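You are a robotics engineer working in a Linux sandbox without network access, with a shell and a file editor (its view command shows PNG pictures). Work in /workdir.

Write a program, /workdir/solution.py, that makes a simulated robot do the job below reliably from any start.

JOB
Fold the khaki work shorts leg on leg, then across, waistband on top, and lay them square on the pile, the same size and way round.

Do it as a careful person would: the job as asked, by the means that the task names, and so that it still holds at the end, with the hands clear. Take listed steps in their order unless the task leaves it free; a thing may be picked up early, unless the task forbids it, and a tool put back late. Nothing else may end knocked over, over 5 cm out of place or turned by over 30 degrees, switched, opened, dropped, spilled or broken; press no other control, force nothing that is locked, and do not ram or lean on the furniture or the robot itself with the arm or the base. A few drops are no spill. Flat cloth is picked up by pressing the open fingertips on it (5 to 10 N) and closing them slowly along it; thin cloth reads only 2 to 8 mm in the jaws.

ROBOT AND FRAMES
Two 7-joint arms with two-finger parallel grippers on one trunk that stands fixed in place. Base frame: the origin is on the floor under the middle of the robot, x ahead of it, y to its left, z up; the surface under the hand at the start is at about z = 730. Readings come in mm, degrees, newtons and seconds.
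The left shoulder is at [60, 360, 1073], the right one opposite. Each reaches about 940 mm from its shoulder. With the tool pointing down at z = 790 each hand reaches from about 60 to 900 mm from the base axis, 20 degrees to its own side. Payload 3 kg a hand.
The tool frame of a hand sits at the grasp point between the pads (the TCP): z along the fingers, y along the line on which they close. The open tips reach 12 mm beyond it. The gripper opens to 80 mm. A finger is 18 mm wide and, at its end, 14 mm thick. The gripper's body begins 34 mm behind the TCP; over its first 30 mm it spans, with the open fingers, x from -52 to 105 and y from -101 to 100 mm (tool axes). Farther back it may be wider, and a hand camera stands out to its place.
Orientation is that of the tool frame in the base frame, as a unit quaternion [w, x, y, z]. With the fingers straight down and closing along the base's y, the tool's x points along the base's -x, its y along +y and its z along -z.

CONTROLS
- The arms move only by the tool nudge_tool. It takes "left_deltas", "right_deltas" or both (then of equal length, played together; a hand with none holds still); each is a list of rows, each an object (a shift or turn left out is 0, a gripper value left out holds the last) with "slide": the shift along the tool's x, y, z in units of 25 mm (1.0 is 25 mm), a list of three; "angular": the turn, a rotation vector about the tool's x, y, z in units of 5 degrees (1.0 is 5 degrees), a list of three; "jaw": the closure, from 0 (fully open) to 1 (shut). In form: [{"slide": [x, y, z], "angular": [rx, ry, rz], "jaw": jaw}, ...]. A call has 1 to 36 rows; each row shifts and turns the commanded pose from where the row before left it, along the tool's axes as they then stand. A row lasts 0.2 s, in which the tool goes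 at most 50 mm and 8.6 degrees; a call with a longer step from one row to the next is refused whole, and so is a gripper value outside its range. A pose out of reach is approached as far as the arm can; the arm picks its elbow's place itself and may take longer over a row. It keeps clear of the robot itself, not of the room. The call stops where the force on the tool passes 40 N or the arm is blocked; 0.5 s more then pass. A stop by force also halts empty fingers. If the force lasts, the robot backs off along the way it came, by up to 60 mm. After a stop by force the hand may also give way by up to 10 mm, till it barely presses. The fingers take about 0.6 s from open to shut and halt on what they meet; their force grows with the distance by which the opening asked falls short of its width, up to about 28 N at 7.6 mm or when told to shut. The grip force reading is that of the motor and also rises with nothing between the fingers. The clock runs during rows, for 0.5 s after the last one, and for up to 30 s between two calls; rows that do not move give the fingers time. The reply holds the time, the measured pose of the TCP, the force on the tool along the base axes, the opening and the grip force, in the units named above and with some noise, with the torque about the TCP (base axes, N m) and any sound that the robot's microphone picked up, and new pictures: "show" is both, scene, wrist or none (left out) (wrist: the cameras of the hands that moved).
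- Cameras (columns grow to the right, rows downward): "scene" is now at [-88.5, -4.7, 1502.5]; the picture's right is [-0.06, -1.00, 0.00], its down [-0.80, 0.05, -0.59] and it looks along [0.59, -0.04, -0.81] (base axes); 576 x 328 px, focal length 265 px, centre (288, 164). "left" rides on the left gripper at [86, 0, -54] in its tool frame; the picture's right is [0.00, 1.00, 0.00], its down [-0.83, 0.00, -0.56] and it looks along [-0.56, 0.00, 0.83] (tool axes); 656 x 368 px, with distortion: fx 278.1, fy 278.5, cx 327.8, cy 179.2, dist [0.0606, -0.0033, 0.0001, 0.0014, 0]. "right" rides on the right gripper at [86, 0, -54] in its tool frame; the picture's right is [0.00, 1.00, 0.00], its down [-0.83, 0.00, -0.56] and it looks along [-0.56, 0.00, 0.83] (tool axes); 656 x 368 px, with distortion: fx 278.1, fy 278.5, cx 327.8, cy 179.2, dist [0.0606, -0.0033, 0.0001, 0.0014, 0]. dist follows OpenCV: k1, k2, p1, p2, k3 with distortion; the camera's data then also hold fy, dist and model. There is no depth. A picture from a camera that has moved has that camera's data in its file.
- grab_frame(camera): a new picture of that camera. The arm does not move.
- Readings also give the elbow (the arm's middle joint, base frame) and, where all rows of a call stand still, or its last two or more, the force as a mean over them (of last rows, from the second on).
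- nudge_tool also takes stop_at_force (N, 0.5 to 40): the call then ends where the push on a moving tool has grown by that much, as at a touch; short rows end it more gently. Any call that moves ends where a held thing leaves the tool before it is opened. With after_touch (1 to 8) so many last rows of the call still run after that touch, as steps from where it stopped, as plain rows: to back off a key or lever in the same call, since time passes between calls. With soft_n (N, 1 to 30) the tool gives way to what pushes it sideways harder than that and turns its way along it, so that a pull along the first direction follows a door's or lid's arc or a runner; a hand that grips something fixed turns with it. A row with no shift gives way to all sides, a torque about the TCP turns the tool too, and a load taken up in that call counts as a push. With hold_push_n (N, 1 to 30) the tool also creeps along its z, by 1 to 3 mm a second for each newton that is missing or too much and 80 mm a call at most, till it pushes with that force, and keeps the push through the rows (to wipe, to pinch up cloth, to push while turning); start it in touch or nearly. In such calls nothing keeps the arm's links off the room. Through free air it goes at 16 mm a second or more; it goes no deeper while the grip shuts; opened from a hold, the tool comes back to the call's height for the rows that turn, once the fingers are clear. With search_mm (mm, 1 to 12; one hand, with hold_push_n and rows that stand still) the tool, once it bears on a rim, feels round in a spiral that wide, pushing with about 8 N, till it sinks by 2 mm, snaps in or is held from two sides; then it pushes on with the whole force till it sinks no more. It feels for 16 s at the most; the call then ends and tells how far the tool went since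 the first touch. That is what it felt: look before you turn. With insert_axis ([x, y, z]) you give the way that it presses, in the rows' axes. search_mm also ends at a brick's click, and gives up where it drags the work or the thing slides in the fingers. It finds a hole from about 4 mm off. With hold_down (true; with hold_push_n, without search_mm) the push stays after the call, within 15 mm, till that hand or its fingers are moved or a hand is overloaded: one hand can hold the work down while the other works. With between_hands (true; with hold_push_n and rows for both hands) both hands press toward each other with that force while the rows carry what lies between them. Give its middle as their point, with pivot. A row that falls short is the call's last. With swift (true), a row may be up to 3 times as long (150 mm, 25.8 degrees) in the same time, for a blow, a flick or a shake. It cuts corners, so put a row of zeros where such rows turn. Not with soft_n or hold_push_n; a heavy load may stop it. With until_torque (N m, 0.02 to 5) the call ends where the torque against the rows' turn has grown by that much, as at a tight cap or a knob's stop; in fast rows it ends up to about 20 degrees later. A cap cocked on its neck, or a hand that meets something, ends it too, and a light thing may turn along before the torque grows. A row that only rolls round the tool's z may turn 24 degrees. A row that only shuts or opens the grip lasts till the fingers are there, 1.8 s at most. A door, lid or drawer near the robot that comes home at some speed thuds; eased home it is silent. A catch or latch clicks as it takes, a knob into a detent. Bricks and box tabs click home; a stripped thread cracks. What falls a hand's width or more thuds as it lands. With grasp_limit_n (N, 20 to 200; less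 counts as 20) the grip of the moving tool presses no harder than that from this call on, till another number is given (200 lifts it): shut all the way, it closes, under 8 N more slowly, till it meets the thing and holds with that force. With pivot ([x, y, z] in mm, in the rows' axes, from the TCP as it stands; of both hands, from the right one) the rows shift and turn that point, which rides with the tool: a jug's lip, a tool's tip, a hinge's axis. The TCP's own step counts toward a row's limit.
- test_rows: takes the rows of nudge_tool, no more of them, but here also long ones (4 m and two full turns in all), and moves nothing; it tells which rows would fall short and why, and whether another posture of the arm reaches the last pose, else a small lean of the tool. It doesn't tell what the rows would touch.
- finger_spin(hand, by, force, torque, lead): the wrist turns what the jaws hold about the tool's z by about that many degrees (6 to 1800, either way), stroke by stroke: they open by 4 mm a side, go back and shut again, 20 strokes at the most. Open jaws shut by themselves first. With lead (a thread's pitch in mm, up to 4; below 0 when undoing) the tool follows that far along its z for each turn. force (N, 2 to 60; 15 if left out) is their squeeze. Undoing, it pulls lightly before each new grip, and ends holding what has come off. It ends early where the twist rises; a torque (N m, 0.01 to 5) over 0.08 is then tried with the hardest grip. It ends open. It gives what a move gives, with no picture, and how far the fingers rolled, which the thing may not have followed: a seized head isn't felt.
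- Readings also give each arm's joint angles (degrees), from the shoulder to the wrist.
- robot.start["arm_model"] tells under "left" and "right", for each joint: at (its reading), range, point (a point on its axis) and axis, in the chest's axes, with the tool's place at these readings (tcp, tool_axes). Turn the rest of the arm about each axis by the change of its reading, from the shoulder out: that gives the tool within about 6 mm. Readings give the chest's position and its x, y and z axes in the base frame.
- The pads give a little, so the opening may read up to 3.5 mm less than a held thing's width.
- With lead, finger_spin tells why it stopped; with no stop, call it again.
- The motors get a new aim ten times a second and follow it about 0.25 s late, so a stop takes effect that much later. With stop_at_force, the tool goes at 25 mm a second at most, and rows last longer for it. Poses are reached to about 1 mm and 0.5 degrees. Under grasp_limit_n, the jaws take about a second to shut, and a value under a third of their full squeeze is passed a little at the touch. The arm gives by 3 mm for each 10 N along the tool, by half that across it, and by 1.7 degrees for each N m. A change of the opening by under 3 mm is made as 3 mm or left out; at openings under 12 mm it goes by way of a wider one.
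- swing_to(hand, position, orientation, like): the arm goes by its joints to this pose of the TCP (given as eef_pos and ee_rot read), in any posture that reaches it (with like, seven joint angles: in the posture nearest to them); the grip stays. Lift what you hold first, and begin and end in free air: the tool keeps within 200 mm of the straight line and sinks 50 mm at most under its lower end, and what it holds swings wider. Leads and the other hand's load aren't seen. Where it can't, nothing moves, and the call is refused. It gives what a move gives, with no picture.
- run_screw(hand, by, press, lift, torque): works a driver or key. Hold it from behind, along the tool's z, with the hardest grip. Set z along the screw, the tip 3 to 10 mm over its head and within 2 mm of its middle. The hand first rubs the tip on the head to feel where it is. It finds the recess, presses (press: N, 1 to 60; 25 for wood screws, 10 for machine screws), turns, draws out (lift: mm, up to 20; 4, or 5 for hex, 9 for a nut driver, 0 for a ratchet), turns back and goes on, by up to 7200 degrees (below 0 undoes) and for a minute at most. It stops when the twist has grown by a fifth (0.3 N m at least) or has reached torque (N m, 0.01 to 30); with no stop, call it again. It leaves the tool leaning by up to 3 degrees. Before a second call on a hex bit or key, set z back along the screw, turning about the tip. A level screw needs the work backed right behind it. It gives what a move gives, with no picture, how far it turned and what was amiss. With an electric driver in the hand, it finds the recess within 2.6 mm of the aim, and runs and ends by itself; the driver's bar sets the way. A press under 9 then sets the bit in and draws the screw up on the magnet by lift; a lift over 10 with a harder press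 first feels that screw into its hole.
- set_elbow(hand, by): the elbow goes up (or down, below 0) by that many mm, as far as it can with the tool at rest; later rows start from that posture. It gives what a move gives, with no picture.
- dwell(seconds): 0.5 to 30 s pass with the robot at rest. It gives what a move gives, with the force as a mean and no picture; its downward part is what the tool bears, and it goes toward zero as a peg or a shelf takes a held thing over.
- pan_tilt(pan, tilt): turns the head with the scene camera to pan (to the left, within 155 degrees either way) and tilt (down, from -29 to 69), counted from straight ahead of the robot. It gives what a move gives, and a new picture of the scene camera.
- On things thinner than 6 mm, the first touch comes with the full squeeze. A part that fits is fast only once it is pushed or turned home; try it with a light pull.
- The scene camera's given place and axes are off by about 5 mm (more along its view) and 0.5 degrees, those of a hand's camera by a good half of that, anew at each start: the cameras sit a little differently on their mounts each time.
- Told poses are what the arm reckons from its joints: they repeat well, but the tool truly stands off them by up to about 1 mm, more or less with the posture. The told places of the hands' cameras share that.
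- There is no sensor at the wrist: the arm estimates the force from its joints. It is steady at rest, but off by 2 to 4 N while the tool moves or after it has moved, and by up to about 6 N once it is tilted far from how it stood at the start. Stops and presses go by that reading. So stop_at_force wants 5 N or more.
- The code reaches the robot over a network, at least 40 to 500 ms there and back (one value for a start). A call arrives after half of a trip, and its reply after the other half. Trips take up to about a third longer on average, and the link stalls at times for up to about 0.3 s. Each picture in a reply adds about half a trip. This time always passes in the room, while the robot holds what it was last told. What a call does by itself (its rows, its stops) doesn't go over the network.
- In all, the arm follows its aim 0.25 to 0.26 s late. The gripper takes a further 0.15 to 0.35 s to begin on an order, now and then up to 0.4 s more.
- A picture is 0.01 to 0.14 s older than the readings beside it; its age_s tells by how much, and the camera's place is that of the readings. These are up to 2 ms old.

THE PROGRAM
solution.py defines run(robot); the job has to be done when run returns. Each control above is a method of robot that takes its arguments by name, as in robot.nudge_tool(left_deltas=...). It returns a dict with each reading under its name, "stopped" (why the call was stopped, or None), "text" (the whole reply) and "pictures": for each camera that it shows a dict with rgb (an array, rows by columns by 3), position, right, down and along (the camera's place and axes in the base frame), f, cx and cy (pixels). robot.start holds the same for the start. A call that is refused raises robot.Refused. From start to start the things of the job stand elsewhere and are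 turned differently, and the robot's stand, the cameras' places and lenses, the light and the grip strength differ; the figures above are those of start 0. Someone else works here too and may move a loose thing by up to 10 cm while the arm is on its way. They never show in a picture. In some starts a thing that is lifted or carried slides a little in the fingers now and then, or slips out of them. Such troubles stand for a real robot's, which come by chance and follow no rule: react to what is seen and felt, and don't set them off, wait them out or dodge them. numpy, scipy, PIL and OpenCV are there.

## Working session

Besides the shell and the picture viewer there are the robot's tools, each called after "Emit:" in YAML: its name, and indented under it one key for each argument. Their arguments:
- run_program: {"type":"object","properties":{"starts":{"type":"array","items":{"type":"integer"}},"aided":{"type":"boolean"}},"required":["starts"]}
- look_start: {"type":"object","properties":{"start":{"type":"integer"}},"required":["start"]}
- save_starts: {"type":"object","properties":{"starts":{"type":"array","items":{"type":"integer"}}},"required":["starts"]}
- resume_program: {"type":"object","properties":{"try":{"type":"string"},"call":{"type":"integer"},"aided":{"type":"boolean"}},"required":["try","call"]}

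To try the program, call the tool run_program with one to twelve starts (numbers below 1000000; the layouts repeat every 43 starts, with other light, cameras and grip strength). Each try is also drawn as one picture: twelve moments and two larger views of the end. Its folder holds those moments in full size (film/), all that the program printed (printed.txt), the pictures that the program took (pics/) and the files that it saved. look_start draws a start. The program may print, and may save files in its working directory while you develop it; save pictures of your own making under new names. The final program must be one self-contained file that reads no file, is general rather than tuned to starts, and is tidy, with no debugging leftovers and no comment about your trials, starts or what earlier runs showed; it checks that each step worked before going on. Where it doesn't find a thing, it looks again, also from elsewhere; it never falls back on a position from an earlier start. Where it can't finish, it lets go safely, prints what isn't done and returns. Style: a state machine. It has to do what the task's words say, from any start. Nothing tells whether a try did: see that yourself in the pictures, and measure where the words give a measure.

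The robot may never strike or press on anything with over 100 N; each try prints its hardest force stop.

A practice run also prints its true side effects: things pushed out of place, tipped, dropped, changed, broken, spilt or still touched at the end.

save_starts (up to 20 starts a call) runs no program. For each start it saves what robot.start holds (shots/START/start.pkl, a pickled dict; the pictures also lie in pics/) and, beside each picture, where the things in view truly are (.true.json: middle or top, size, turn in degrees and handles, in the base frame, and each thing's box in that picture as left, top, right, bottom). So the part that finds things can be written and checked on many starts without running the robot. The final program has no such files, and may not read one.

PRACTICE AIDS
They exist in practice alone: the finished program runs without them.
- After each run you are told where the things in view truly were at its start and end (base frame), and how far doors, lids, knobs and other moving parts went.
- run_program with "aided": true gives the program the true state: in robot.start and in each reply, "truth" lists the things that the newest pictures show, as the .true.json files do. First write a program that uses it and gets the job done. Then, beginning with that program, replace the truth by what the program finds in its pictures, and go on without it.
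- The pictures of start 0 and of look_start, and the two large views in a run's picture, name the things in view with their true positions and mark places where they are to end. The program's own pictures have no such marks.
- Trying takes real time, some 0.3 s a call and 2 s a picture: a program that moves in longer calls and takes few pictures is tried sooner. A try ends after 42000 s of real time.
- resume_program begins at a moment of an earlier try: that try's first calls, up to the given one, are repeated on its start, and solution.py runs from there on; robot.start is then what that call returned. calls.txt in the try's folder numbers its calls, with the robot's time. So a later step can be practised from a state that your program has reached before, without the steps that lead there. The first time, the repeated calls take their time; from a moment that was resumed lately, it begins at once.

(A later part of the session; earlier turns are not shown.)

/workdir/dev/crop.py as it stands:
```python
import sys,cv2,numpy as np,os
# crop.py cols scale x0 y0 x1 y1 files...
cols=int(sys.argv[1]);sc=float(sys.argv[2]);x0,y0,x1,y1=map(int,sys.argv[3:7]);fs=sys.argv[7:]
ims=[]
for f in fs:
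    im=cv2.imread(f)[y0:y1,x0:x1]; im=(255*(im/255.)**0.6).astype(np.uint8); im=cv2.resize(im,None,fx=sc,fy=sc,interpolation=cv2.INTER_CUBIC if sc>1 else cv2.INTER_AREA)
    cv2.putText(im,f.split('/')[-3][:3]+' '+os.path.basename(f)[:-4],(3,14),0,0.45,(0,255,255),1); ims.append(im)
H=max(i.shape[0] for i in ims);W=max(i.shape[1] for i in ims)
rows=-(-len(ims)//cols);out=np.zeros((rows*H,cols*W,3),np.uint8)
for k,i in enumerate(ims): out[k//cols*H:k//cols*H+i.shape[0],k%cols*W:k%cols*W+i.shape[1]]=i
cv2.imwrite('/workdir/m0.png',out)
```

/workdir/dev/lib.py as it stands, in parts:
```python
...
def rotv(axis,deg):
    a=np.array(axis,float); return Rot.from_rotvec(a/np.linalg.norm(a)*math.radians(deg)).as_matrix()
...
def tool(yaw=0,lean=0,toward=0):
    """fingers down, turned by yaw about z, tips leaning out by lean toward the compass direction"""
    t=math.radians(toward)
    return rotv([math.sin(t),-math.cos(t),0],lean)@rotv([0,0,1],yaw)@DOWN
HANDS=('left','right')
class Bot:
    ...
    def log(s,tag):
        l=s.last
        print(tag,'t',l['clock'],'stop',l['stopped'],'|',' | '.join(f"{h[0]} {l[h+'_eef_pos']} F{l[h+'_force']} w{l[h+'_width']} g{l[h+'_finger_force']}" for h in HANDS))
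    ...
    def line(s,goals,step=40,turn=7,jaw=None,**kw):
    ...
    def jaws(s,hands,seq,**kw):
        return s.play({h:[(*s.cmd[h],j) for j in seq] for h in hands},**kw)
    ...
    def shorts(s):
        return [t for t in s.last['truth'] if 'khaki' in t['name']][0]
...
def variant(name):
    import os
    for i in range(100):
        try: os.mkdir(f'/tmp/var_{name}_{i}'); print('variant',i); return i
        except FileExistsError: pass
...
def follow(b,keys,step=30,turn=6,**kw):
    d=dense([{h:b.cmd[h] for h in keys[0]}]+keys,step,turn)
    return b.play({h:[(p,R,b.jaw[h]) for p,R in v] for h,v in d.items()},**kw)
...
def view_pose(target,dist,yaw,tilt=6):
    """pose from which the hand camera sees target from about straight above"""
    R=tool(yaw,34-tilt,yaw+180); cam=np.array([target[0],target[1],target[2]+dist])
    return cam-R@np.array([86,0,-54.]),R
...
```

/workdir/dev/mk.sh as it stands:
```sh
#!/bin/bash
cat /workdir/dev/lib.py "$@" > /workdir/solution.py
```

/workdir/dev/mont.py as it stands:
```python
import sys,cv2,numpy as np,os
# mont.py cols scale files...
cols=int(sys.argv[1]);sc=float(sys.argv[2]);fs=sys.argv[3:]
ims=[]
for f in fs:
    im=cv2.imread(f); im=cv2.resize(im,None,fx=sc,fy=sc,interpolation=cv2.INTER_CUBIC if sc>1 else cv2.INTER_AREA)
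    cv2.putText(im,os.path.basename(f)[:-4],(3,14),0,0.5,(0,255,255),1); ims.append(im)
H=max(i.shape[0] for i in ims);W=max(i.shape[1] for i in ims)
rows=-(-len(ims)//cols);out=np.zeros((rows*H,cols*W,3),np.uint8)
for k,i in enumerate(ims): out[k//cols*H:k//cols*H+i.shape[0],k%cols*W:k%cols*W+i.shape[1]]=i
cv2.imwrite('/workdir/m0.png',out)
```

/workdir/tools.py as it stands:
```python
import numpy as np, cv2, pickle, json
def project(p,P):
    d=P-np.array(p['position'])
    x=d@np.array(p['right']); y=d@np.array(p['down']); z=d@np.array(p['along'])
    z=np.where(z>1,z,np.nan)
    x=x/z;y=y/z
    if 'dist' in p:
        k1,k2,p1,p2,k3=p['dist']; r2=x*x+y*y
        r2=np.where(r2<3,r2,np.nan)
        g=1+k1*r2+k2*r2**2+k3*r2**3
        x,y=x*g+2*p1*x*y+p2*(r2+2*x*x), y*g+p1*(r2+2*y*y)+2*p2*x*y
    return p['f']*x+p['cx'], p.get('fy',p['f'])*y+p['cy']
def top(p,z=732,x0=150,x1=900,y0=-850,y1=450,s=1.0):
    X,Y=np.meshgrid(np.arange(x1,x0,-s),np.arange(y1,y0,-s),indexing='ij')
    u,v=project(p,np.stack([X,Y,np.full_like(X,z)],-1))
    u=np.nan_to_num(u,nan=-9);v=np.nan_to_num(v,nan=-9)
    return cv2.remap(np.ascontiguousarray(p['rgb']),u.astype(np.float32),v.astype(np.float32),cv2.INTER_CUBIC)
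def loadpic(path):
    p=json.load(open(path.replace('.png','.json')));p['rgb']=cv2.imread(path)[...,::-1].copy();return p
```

View /workdir/m1.png

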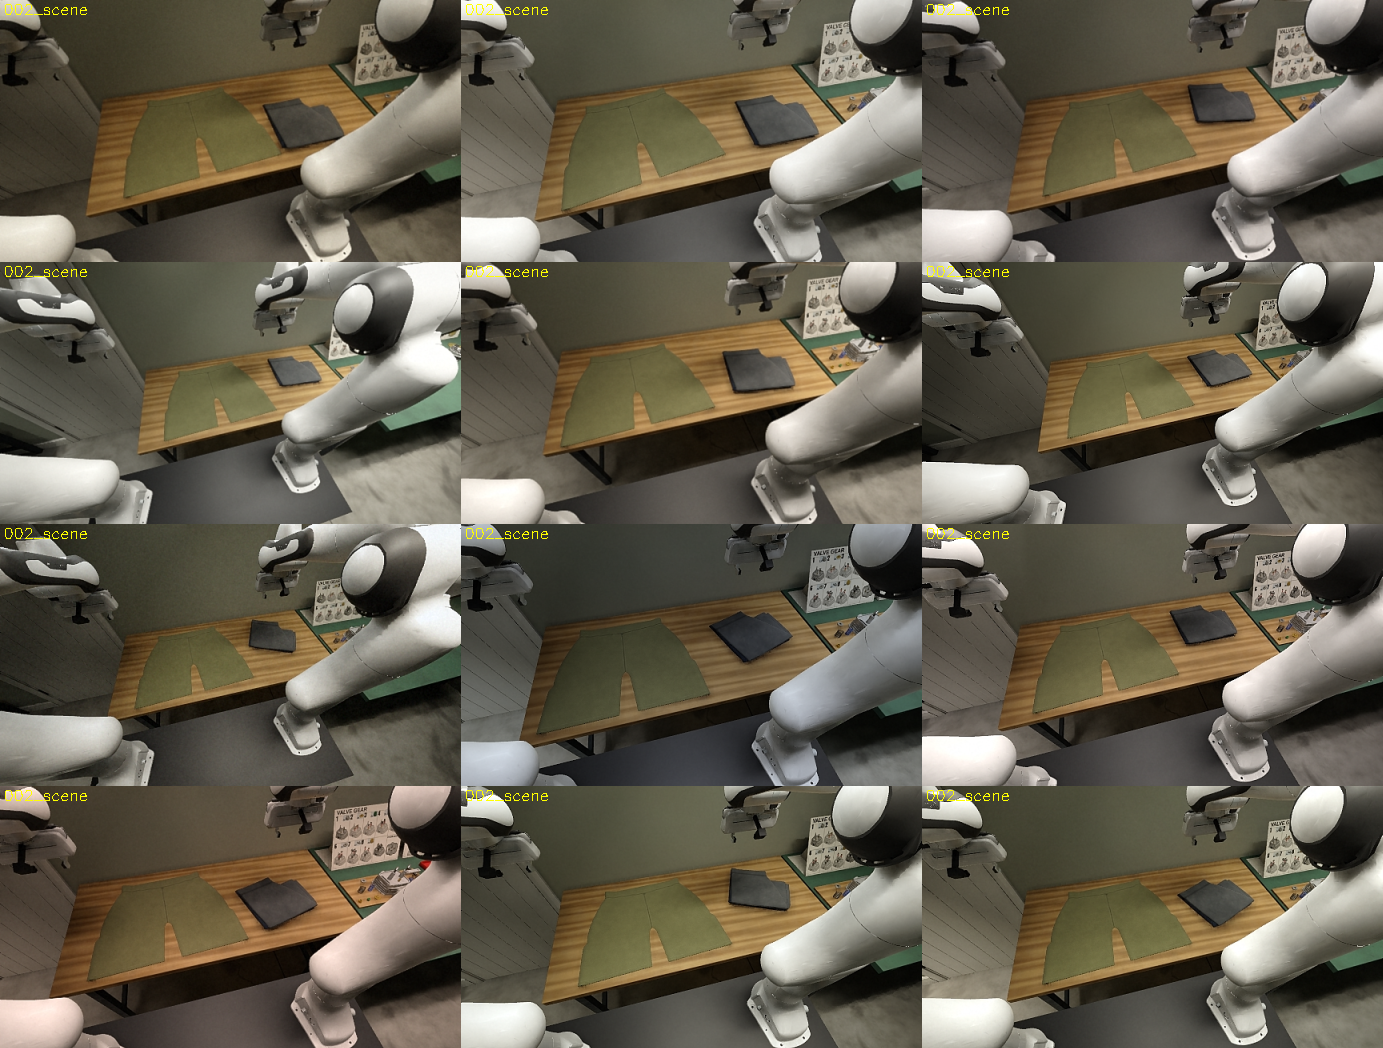

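View /workdir/m0.png

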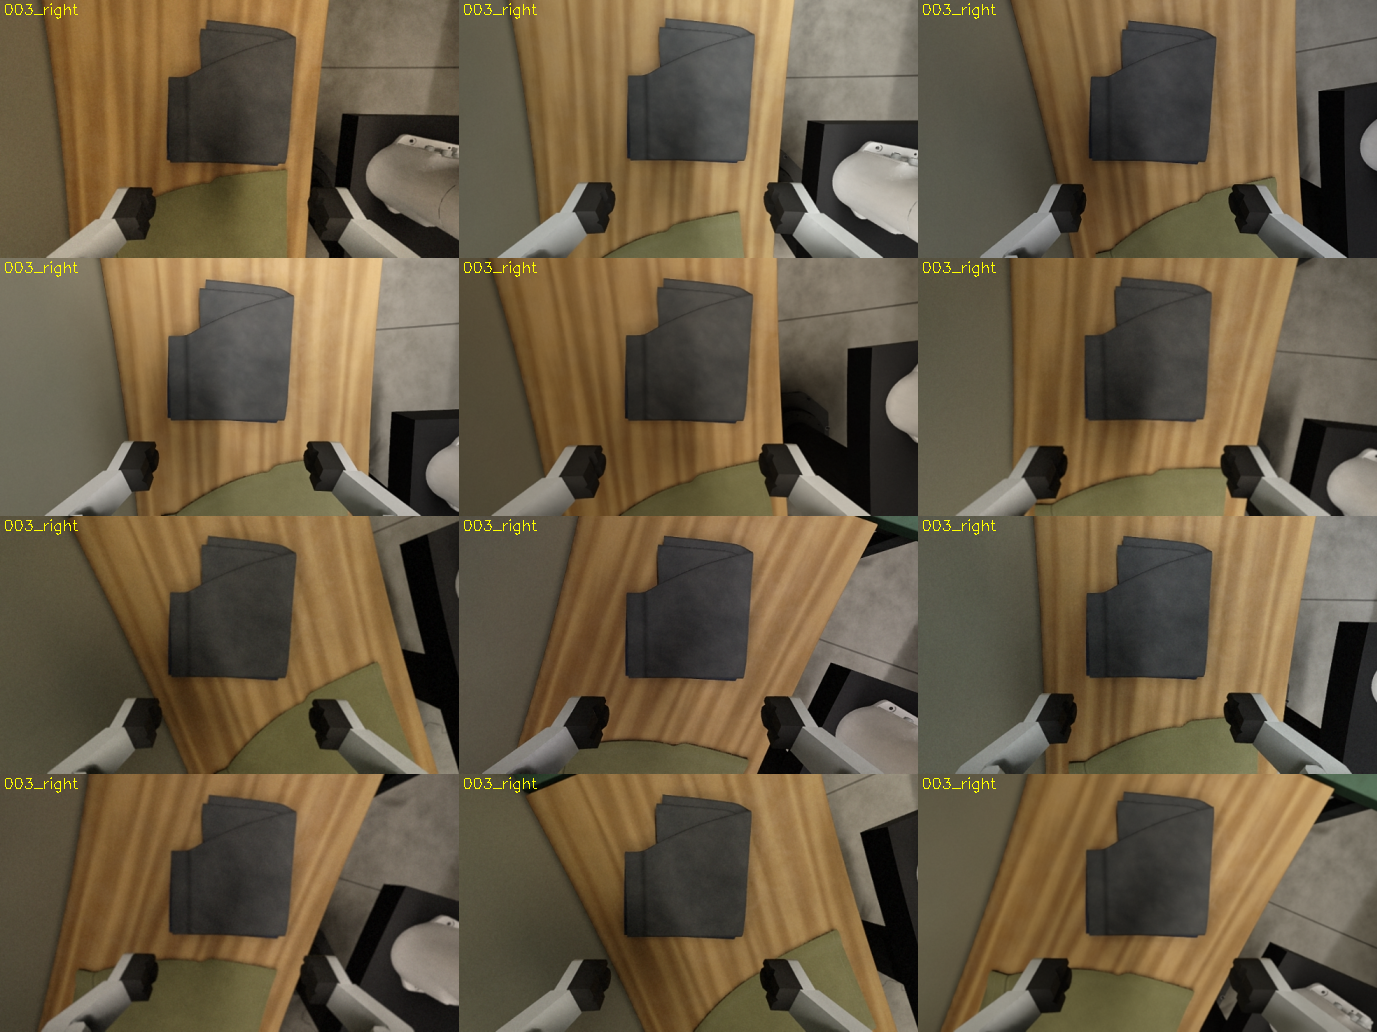

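```bash
cd /workdir; cat > dev/pileavg.py <<'E'
import sys,glob,ast; sys.path.insert(0,'/workdir')
from tools import *
import math
ims=[]
for s in (0,1,2,3,5,6,8,9,11,16,17,18):
    d=f'runs/021_start{s}'; T=ast.literal_eval(open(d+'/printed.txt').readline()); g=[t for t in T if 'grey' in t['name']][0]
    p=loadpic(d+'/pics/003_right.png') if glob.glob(d+'/pics/003_right.png') else loadpic(sorted(glob.glob(d+'/pics/*_right.png'))[1])
    psi=math.radians(g['yaw']+90); a=np.array([math.cos(psi),math.sin(psi),0]); n=np.array([-a[1],a[0],0])
    A,N=np.meshgrid(np.arange(180,-180,-.5),np.arange(200,-200,-.5),indexing='ij')
    P=np.array([*g['centre'][:2],758.])+A[...,None]*a+N[...,None]*n
    u,v=project(p,P); ims.append(cv2.remap(p['rgb'],u.astype('f'),v.astype('f'),cv2.INTER_CUBIC).astype(float))
im=(255*(np.mean(ims,0)/255)**.6).astype(np.uint8)[...,::-1].copy()
cv2.rectangle(im,(int((200-158.5)*2),int((180-139)*2)),(int((200+158.5)*2),int((180+139)*2)),(0,255,255),1)
for x in range(-150,180,50):
    for y in range(-150,200,50): cv2.drawMarker(im,((200-y)*2,(180-x)*2),(255,255,255),0,5)
cv2.imwrite('m0.png',im)
E
python3 dev/pileavg.py
```

```text
(no output)
```

View /workdir/m0.png

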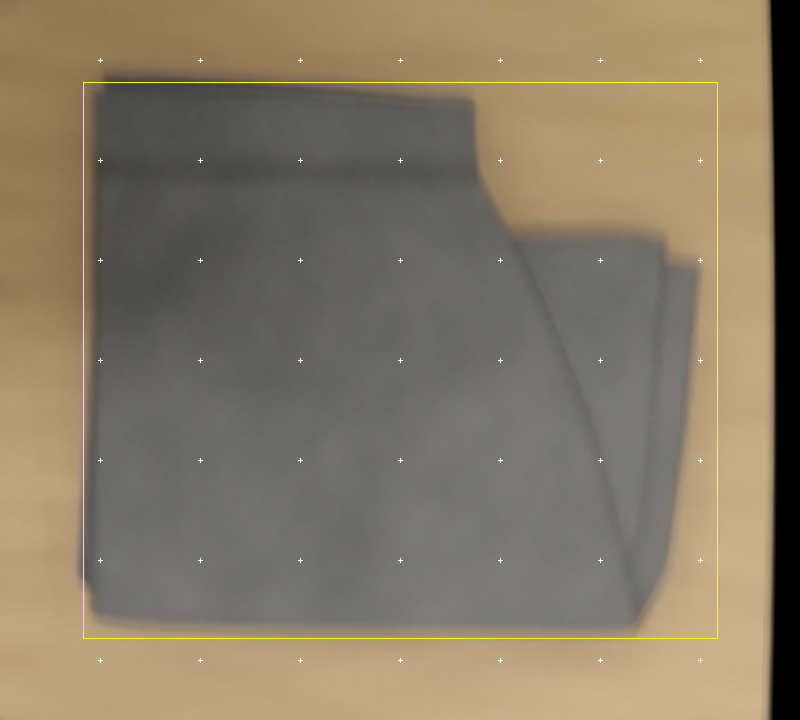

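```bash
cd /workdir; cat > dev/score.py <<'E'
import sys,ast,math,re,numpy as np
def frame(k,g):
    psi=math.radians(g['yaw']+90); a=np.array([math.cos(psi),math.sin(psi)]); n=np.array([-a[1],a[0]]); c=np.array(g['centre'][:2])
    f=lambda p:(int(round((p[:2]-c)@a)),int(round((p[:2]-c)@n)),int(p[2]))
    C=[f(np.array(p)) for p in k['corners']]; O=[f(np.array(p)) for p in k['own_corners']]; N=f(np.array(k['neck'])); A=np.array(C+O+[N])
    return f"a {A[:,0].min()}..{A[:,0].max()} n {A[:,1].min()}..{A[:,1].max()} size {np.ptp(A[:,1])}x{np.ptp(A[:,0])} top {k['top_z']:.0f} | corners {C} | hl hr wr wl {O} neck {N}"
if __name__=='__main__':
    for d in sys.argv[1:]:
        t=open(d+'/printed.txt').read()
        k=ast.literal_eval(re.findall(r"\{'name': 'khaki[^}]*\}",t)[-1]); g=re.findall(r"\{'name': 'folded grey[^}]*\}",t)
        g=ast.literal_eval(g[-1]) if g else dict(centre=[552,-502],yaw=-74)
        print(d[5:],frame(k,g))
E
python3 dev/score.py runs/010_start13 runs/019_start13 runs/020_start13; ls runs/019_start13; grep -l "truly" -r runs/019_start13 | head
```

```text
010_start13 a -133..132 n -48..239 size 287x265 top 807 | corners [(-133, 239, 746), (-128, -48, 769), (113, 22, 776), (132, 225, 739)] | hl hr wr wl [(19, -40, 763), (48, -41, 776), (131, 62, 766), (114, 31, 781)] neck (131, 217, 756)
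019_start13 a -145..143 n -149..144 size 293x288 top 805 | corners [(-137, 144, 790), (-145, -122, 773), (20, -149, 764), (143, 142, 774)] | hl hr wr wl [(-19, -118, 763), (20, -149, 764), (123, -42, 764), (117, -41, 792)] neck (141, 139, 784)
020_start13 a -145..131 n -151..149 size 300x276 top 812 | corners [(-139, 145, 791), (-145, -119, 777), (14, -151, 763), (131, 149, 780)] | hl hr wr wl [(-22, -119, 763), (14, -151, 763), (121, -37, 764), (119, -33, 793)] neck (131, 149, 780)
calls.txt
film
film.png
pics
printed.txt
solution.py
```

```bash
cd /workdir; python3 dev/crop.py 4 0.75 100 0 556 300 runs/019_start13/pics/03[1-4]_left.png runs/019_start13/pics/03[1-4]_right.png
```

```text
(no output)
```

View /workdir/m0.png

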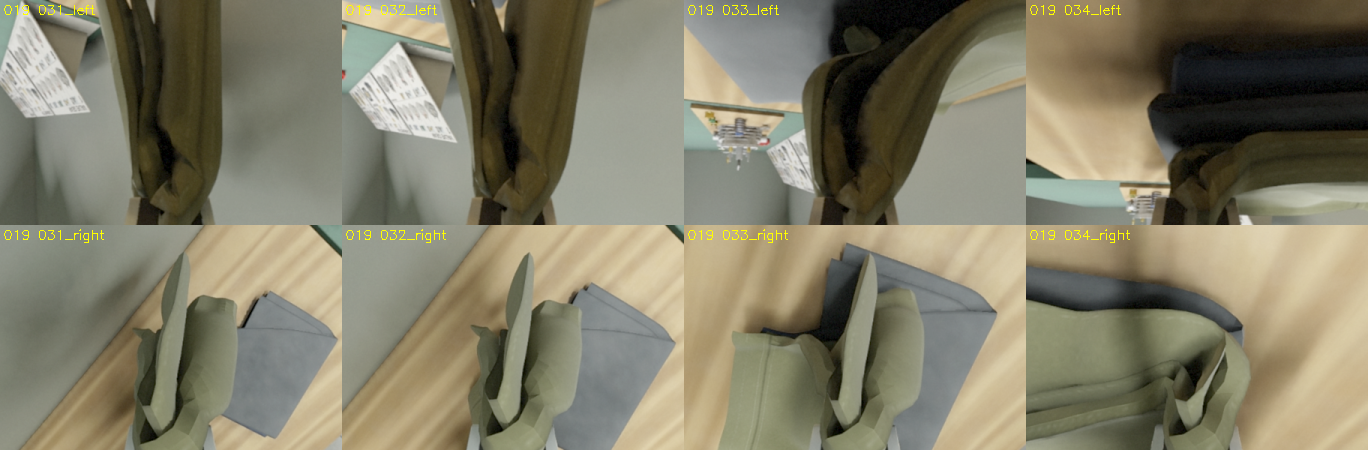

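```bash
cd /workdir; ls runs/019_start13/film; python3 -c "
import cv2,glob
for f in sorted(glob.glob('runs/019_start13/film/*'))[-2:]: print(f,cv2.imread(f).shape)"; python3 dev/mont.py 2 1 $(ls runs/019_start13/film/* | sed -n '9,12p')
```

```text
00_12s.png
01_19s.png
02_26s.png
03_32s.png
04_40s.png
05_45s.png
06_61s.png
07_63s.png
08_66s.png
09_69s.png
10_78s.png
11_78s.png
runs/019_start13/film/10_78s.png (400, 640, 3)
runs/019_start13/film/11_78s.png (400, 640, 3)
```

View /workdir/m0.png

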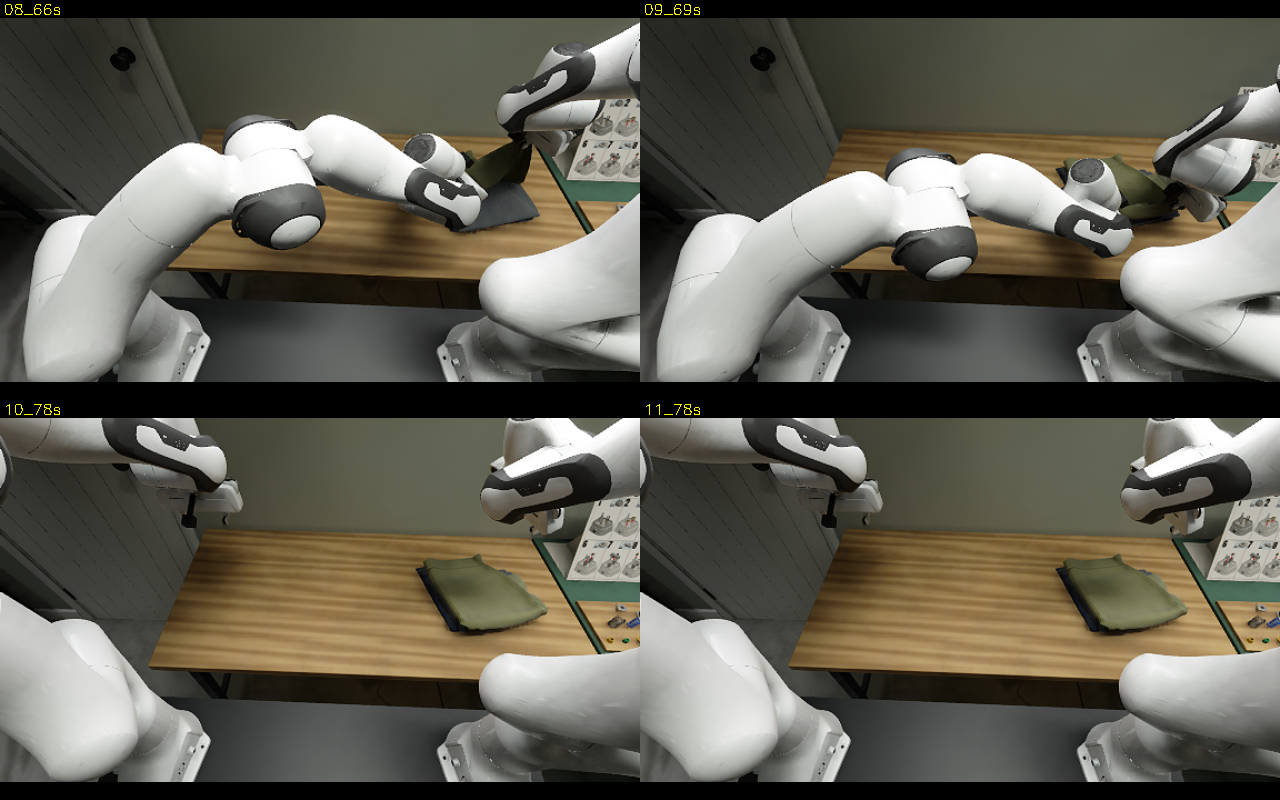

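```bash
cd /workdir; tail -14 runs/019_start13/calls.txt | tr '\n' ';'; cat > dev/e11.py <<'E'

def run(robot):
    b=Bot(robot); v=variant('e11'); beta0,tau=[(25,0),(25,30)][v%2]
    span=207.8
    psi=16; a=np.array([math.cos(math.radians(psi)),math.sin(math.radians(psi)),0]); n=np.array([-a[1],a[0],0]); C=np.array([552,-502,0])
    E=C-a*(139-29)+n*(158-30)
    def tr(tag):
        k=b.shorts(); f=lambda p:(int((p-C)@a),int((p-C)@n),int(p[2]))
        print(tag,'L',f(b.cmd['left'][0]),'R',f(b.cmd['right'][0]),'hl hr wr wl neck',[f(np.array(p)) for p in k['own_corners']+[k['neck']]])
    def at(k,up=0):
        beta=beta0*min(1,k/170); P=rotv([0,0,1],psi+beta)@rotv([1,0,0],-beta); T=rotv([0,1,0],-tau)
        p=E+P[:,0]*k+[0,0,804+k+up]
        return {'left':(p,P@T@tool(-90,35,-90)),'right':(p-P[:,1]*span,P@T@tool(90))}
    k0=249*math.cos(math.radians(beta0))+32*math.sin(math.radians(beta0))
    follow(b,[at(k0+10,20)],step=25,show='scene'); tr('over')
    for k in (200,160,120,80,40,0):
        follow(b,[at(k)],step=20,show='scene'); tr(k)
    b.jaws(HANDS,[0.5,0.5])
    b.line({h:(b.cmd[h][0]-b.cmd[h][1][:,2]*60+[0,0,20],None) for h in HANDS})
    b.line({'left':([560,330,1000],tool()),'right':view_pose([552,-520,780],360,90+psi)},show='both'); print(b.shorts())
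    b.line({'right':(C-n*230+[0,0,860],tool(90+psi,15,90+psi))},show='wrist')
E
dev/mk.sh dev/e11.py
```

```text
14 39.7 s nudge_tool;15 43.8 s nudge_tool;16 44.9 s nudge_tool;17 45.7 s nudge_tool;18 48.3 s nudge_tool;19 53.6 s nudge_tool;20 57.0 s nudge_tool;21 60.7 s nudge_tool;22 63.0 s nudge_tool;23 66.0 s nudge_tool;24 69.3 s nudge_tool;25 71.3 s nudge_tool;26 72.7 s nudge_tool;27 77.9 s nudge_tool;
```

Emit:
resume_program:
  try: "019_start13"
  call: 20
  aided: true

```text
start 13: the program ran to its end; ended at 82 s after 11 calls; force stops 0; side effects: none; picture: runs/022_start13/film.png
truly, at the start (base frame, mm): khaki work shorts middle [528.0, 119.0, 733.0], its own corners (two of the hem, then the upper outer ends) [[266.0, 416.0, 736.0], [316.0, -216.0, 736.0], [785.0, -60.0, 737.0], [753.0, 332.0, 741.0]], the middle of its top edge [769.0, 138.0, 732.0], 100% lying open; folded grey shorts middle [552.0, -502.0, 754.0], turned -74.0 degrees; folded blue shorts middle [543.0, -494.0, 738.0], turned -77.0 degrees
truly, at the end (base frame, mm): khaki work shorts middle [519.0, -490.0, 773.0], its own corners (two of the hem, then the upper outer ends) [[561.0, -618.0, 763.0], [618.0, -636.0, 764.0], [678.0, -508.0, 764.0], [677.0, -505.0, 792.0]], the middle of its top edge [647.0, -327.0, 783.0], 31% lying open; folded grey shorts middle [552.0, -502.0, 754.0], turned -74.0 degrees; folded blue shorts middle [543.0, -494.0, 738.0], turned -77.0 degrees; leaflet middle [721.0, -1035.0, 863.0], turned -90.0 degrees; parts board middle [439.0, -1035.0, 742.0], turned -90.0 degrees
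variant 0
over L (114, 233, 1074) R (194, 63, 1162) hl hr wr wl neck [(173, -29, 1010), (240, -58, 1021), (232, 15, 888), (260, 44, 926), (190, 166, 835)]
200 L (71, 212, 1002) R (149, 41, 1091) hl hr wr wl neck [(121, -49, 938), (177, -85, 950), (185, -11, 817), (218, 22, 856), (157, 146, 767)]
160 L (37, 191, 964) R (113, 17, 1047) hl hr wr wl neck [(83, -75, 894), (153, -104, 902), (120, -32, 770), (183, -1, 811), (154, 146, 745)]
120 L (3, 165, 924) R (63, -23, 986) hl hr wr wl neck [(21, -97, 826), (72, -138, 831), (117, -39, 764), (158, -20, 769), (162, 148, 764)]
80 L (-31, 144, 883) R (9, -54, 926) hl hr wr wl neck [(-24, -111, 770), (27, -146, 764), (117, -39, 763), (153, -25, 780), (161, 148, 769)]
40 L (-70, 132, 844) R (-49, -72, 866) hl hr wr wl neck [(-23, -113, 763), (29, -146, 764), (117, -39, 763), (151, -24, 783), (157, 148, 773)]
0 L (-108, 128, 804) R (-109, -79, 804) hl hr wr wl neck [(-23, -113, 763), (26, -147, 764), (119, -40, 764), (118, -37, 794), (139, 141, 784)]
{'name': 'khaki work shorts', 'centre': [519.0, -490.0, 773.0], 'corners': [[380.0, -400.0, 790.0], [441.0, -660.0, 774.0], [618.0, -636.0, 764.0], [648.0, -324.0, 773.0]], 'top_z': 803.0, 'own_corners': [[561.0, -618.0, 763.0], [618.0, -636.0, 764.0], [678.0, -508.0, 764.0], [677.0, -505.0, 792.0]], 'lies_open': 0.31, 'neck': [647.0, -327.0, 783.0]}
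```

Emit:
resume_program:
  try: "019_start13"
  call: 20
  aided: true

```text
start 13: the program ran to its end; ended at 84 s after 11 calls; force stops 0; side effects: none; picture: runs/023_start13/film.png
truly, at the start (base frame, mm): khaki work shorts middle [528.0, 119.0, 733.0], its own corners (two of the hem, then the upper outer ends) [[266.0, 416.0, 736.0], [316.0, -216.0, 736.0], [785.0, -60.0, 737.0], [753.0, 332.0, 741.0]], the middle of its top edge [769.0, 138.0, 732.0], 100% lying open; folded grey shorts middle [552.0, -502.0, 754.0], turned -74.0 degrees; folded blue shorts middle [543.0, -494.0, 738.0], turned -77.0 degrees
truly, at the end (base frame, mm): khaki work shorts middle [534.0, -487.0, 772.0], its own corners (two of the hem, then the upper outer ends) [[597.0, -615.0, 766.0], [637.0, -626.0, 764.0], [711.0, -489.0, 759.0], [682.0, -498.0, 794.0]], the middle of its top edge [651.0, -323.0, 786.0], 31% lying open; outer valve spring middle [436.0, -870.0, 759.0], turned -90.0 degrees; spring retainer middle [497.0, -927.0, 748.0], turned -90.0 degrees; folded grey shorts middle [552.0, -502.0, 754.0], turned -74.0 degrees; folded blue shorts middle [543.0, -494.0, 738.0], turned -77.0 degrees; flange nut middle [379.0, -830.0, 748.0], turned -90.0 degrees; inner valve spring middle [436.0, -923.0, 759.0], turned -90.0 degrees; leaflet middle [721.0, -1035.0, 863.0], turned -90.0 degrees; parts board middle [439.0, -1035.0, 742.0], turned -90.0 degrees
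variant 1
over L (113, 232, 1074) R (194, 63, 1163) hl hr wr wl neck [(207, -19, 1003), (244, -50, 1018), (244, 26, 890), (273, 55, 932), (207, 177, 844)]
200 L (72, 212, 1002) R (150, 41, 1091) hl hr wr wl neck [(159, -39, 931), (181, -69, 943), (201, 4, 819), (231, 30, 861), (162, 155, 771)]
160 L (36, 191, 963) R (112, 17, 1047) hl hr wr wl neck [(115, -62, 886), (133, -91, 896), (167, -18, 776), (197, 11, 818), (162, 155, 746)]
120 L (4, 164, 924) R (64, -24, 986) hl hr wr wl neck [(58, -93, 819), (85, -127, 827), (154, -27, 732), (171, -12, 768), (172, 157, 739)]
80 L (-31, 144, 883) R (10, -54, 926) hl hr wr wl neck [(22, -115, 775), (44, -144, 763), (167, -26, 731), (173, -18, 766), (172, 159, 743)]
40 L (-70, 131, 844) R (-48, -73, 866) hl hr wr wl neck [(16, -122, 770), (49, -145, 763), (169, -25, 732), (168, -18, 777), (172, 157, 764)]
0 L (-109, 128, 804) R (-111, -79, 803) hl hr wr wl neck [(12, -121, 766), (47, -142, 764), (156, -31, 759), (124, -30, 796), (143, 142, 788)]
{'name': 'khaki work shorts', 'centre': [534.0, -487.0, 772.0], 'corners': [[388.0, -398.0, 781.0], [447.0, -645.0, 789.0], [637.0, -626.0, 764.0], [651.0, -317.0, 777.0]], 'top_z': 799.0, 'own_corners': [[597.0, -615.0, 766.0], [637.0, -626.0, 764.0], [711.0, -489.0, 759.0], [682.0, -498.0, 794.0]], 'lies_open': 0.31, 'neck': [651.0, -323.0, 786.0]}
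```

```bash
cd /workdir; cat > dev/stats.py <<'E'
import sys,glob,ast; sys.path.insert(0,'/workdir')
from tools import *
import math
acc=[];accw=[]
for s in (0,1,2,3,5,6,8,9,11,16,17,18):
    d=f'runs/021_start{s}'; T=ast.literal_eval(open(d+'/printed.txt').readline()); g=[t for t in T if 'grey' in t['name']][0]; k=[t for t in T if 'khaki' in t['name']][0]
    hl,hr,wr,wl=[np.array(c[:2]) for c in k['own_corners']]
    n=(hl-hr)/np.linalg.norm(hl-hr); f=np.array([n[1],-n[0]]); o=(hl+hr)/2
    X,Y=np.meshgrid(np.arange(540,-60,-1.),np.arange(380,-380,-1.),indexing='ij')
    P=np.concatenate([o+X[...,None]*f+Y[...,None]*n,np.full(X.shape+(1,),735.)],-1)
    line=f'{s:2d}'
    for f_ in [sorted(glob.glob(d+'/pics/*_scene.png'))[1],sorted(glob.glob(d+'/pics/*_left.png'))[-1],sorted(glob.glob(d+'/pics/*_right.png'))[-1]]:
        p=loadpic(f_); u,v=project(p,P); u=np.nan_to_num(u,nan=-9).astype('f'); v=np.nan_to_num(v,nan=-9).astype('f')
        im=cv2.remap(cv2.GaussianBlur(p['rgb'].astype('f'),(0,0),0.8),u,v,cv2.INTER_LINEAR); ok=(u>2)&(u<p['rgb'].shape[1]-3)&(v>2)&(v<(320 if 'scene' in f_ else 240))
        L=np.log(im+3); r=L[...,0]-L[...,1]; b=L[...,2]-L[...,1]
        w=196+(480-X)*0.25
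        kh=ok&(X>20)&(X<460)&(abs(Y)>60)&(abs(Y)<w-25); wo=ok&(X>0)&(X<480)&(Y>w+40)&(Y<380)
        q=lambda a:'/'.join(f'{x:.2f}' for x in np.percentile(a,[3,50,97]))
        line+=f' | K r {q(r[kh])} b {np.median(b[kh]):.2f} W r {q(r[wo])} b {np.median(b[wo]):.2f}'
        if 'scene' in f_: acc.append(im)
    print(line)
im=np.mean(acc,0); cv2.imwrite('m0.png',cv2.resize((255*(im/255)**.6).astype(np.uint8)[...,::-1],None,fx=1.4,fy=1.4))
E
python3 dev/stats.py; python3 dev/mont.py 4 0.5 $(for s in 0 5 9 16 17 3; do ls runs/021_start$s/pics/*_left.png | tail -1; ls runs/021_start$s/pics/*_right.png | tail -1; done)
```

```text
 0 | K r 0.06/0.08/0.10 b -0.55 W r 0.13/0.32/0.41 b -0.69 | K r 0.11/0.13/0.16 b -0.58 W r 0.39/0.46/0.54 b -0.83 | K r 0.09/0.11/0.14 b -0.50 W r 0.31/0.39/0.47 b -0.73
 1 | K r 0.02/0.03/0.04 b -0.42 W r 0.06/0.27/0.36 b -0.57 | K r -0.01/-0.00/0.01 b -0.40 W r 0.01/0.31/0.38 b -0.67 | K r 0.01/0.02/0.04 b -0.34 W r 0.22/0.29/0.35 b -0.58
 2 | K r 0.05/0.07/0.08 b -0.43 W r 0.26/0.34/0.41 b -0.58 | K r 0.05/0.06/0.08 b -0.45 W r 0.33/0.39/0.45 b -0.69 | K r 0.01/0.03/0.04 b -0.34 W r 0.24/0.31/0.37 b -0.55
 3 | K r 0.01/0.02/0.02 b -0.41 W r 0.20/0.24/0.31 b -0.55 | K r 0.02/0.02/0.03 b -0.39 W r 0.29/0.34/0.39 b -0.68 | K r 0.04/0.04/0.06 b -0.34 W r 0.24/0.29/0.39 b -0.57
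 5 | K r 0.05/0.06/0.07 b -0.46 W r 0.07/0.32/0.40 b -0.61 | K r 0.05/0.07/0.09 b -0.51 W r 0.06/0.40/0.50 b -0.77 | K r 0.07/0.08/0.10 b -0.46 W r 0.08/0.38/0.45 b -0.71
 6 | K r 0.03/0.04/0.05 b -0.44 W r 0.23/0.27/0.35 b -0.59 | K r -0.02/-0.01/0.01 b -0.41 W r 0.26/0.31/0.36 b -0.67 | K r 0.04/0.05/0.07 b -0.40 W r 0.25/0.32/0.40 b -0.63
 8 | K r 0.03/0.04/0.07 b -0.48 W r 0.24/0.33/0.40 b -0.67 | K r 0.03/0.05/0.08 b -0.51 W r 0.32/0.39/0.47 b -0.78 | K r 0.05/0.07/0.09 b -0.46 W r 0.30/0.36/0.42 b -0.69
 9 | K r -0.02/-0.01/-0.00 b -0.35 W r 0.09/0.30/0.38 b -0.55 | K r 0.03/0.05/0.07 b -0.43 W r 0.04/0.38/0.45 b -0.65 | K r 0.06/0.07/0.10 b -0.36 W r 0.06/0.37/0.45 b -0.62
11 | K r 0.04/0.05/0.06 b -0.42 W r 0.26/0.34/0.40 b -0.59 | K r 0.01/0.02/0.04 b -0.44 W r 0.32/0.38/0.43 b -0.72 | K r -0.01/0.01/0.03 b -0.35 W r 0.22/0.29/0.35 b -0.57
16 | K r 0.13/0.14/0.15 b -0.46 W r 0.37/0.44/0.52 b -0.68 | K r 0.01/0.03/0.04 b -0.45 W r 0.30/0.37/0.43 b -0.68 | K r 0.07/0.09/0.11 b -0.43 W r 0.34/0.39/0.47 b -0.69
17 | K r 0.01/0.02/0.03 b -0.47 W r 0.21/0.27/0.35 b -0.62 | K r 0.03/0.04/0.05 b -0.49 W r 0.32/0.37/0.42 b -0.80 | K r 0.04/0.06/0.07 b -0.42 W r 0.26/0.33/0.40 b -0.66
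18 | K r 0.02/0.03/0.04 b -0.49 W r 0.22/0.30/0.36 b -0.64 | K r 0.03/0.05/0.07 b -0.51 W r 0.32/0.38/0.44 b -0.77 | K r 0.05/0.06/0.07 b -0.41 W r 0.26/0.33/0.39 b -0.64
```

View /workdir/m0.png

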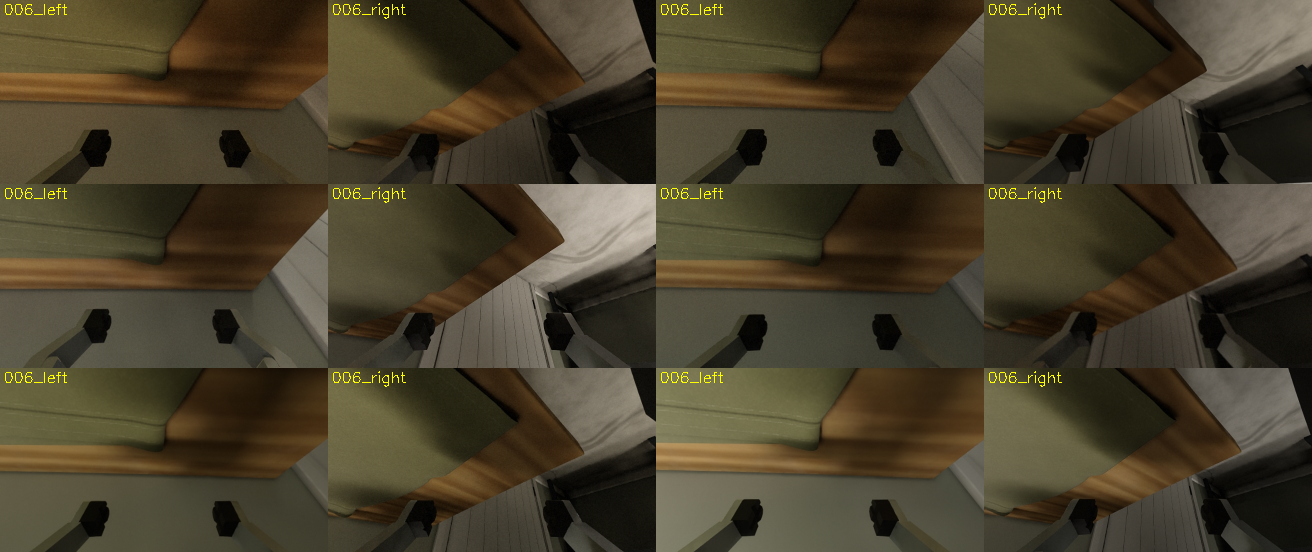

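```bash
cd /workdir; cat >> dev/stats.py <<'E'
L=np.log(im+3); r=L[...,0]-L[...,1]; m=(r<0.17).astype(np.uint8)
m[:15]=0
nn,lab=cv2.connectedComponents(cv2.morphologyEx(m,cv2.MORPH_OPEN,np.ones((9,9)))); m=(lab==lab[200,380]).astype(np.uint8)
c=max(cv2.findContours(m,0,1)[0],key=len); c=cv2.approxPolyDP(c,1.8,True)[:,0]
print([(540-int(y),380-int(x)) for x,y in c]); print('corners',[(round((p-o)@f),round((p-o)@n)) for p in (hl,hr,wr,wl)])
E
python3 dev/stats.py | tail -2
```

```text
[(487, 194), (477, 198), (443, 202), (378, 237), (317, 262), (262, 279), (194, 289), (161, 306), (15, 320), (5, 314), (2, 301), (-1, 65), (2, 43), (8, 37), (21, 33), (57, 32), (162, 21), (178, 14), (184, 5), (180, -5), (161, -14), (121, -17), (97, -22), (15, -27), (3, -34), (0, -42), (-1, -280), (2, -304), (8, -312), (23, -315), (47, -310), (94, -309), (113, -304), (144, -303), (168, -298), (197, -283), (231, -280), (308, -258), (377, -229), (405, -212), (434, -199), (474, -191), (483, -186), (485, -169), (478, -139), (480, -20), (478, 135), (480, 149), (490, 177), (490, 190)]
corners [(0, 317), (0, -317), (480, -198), (478, 195)]
```

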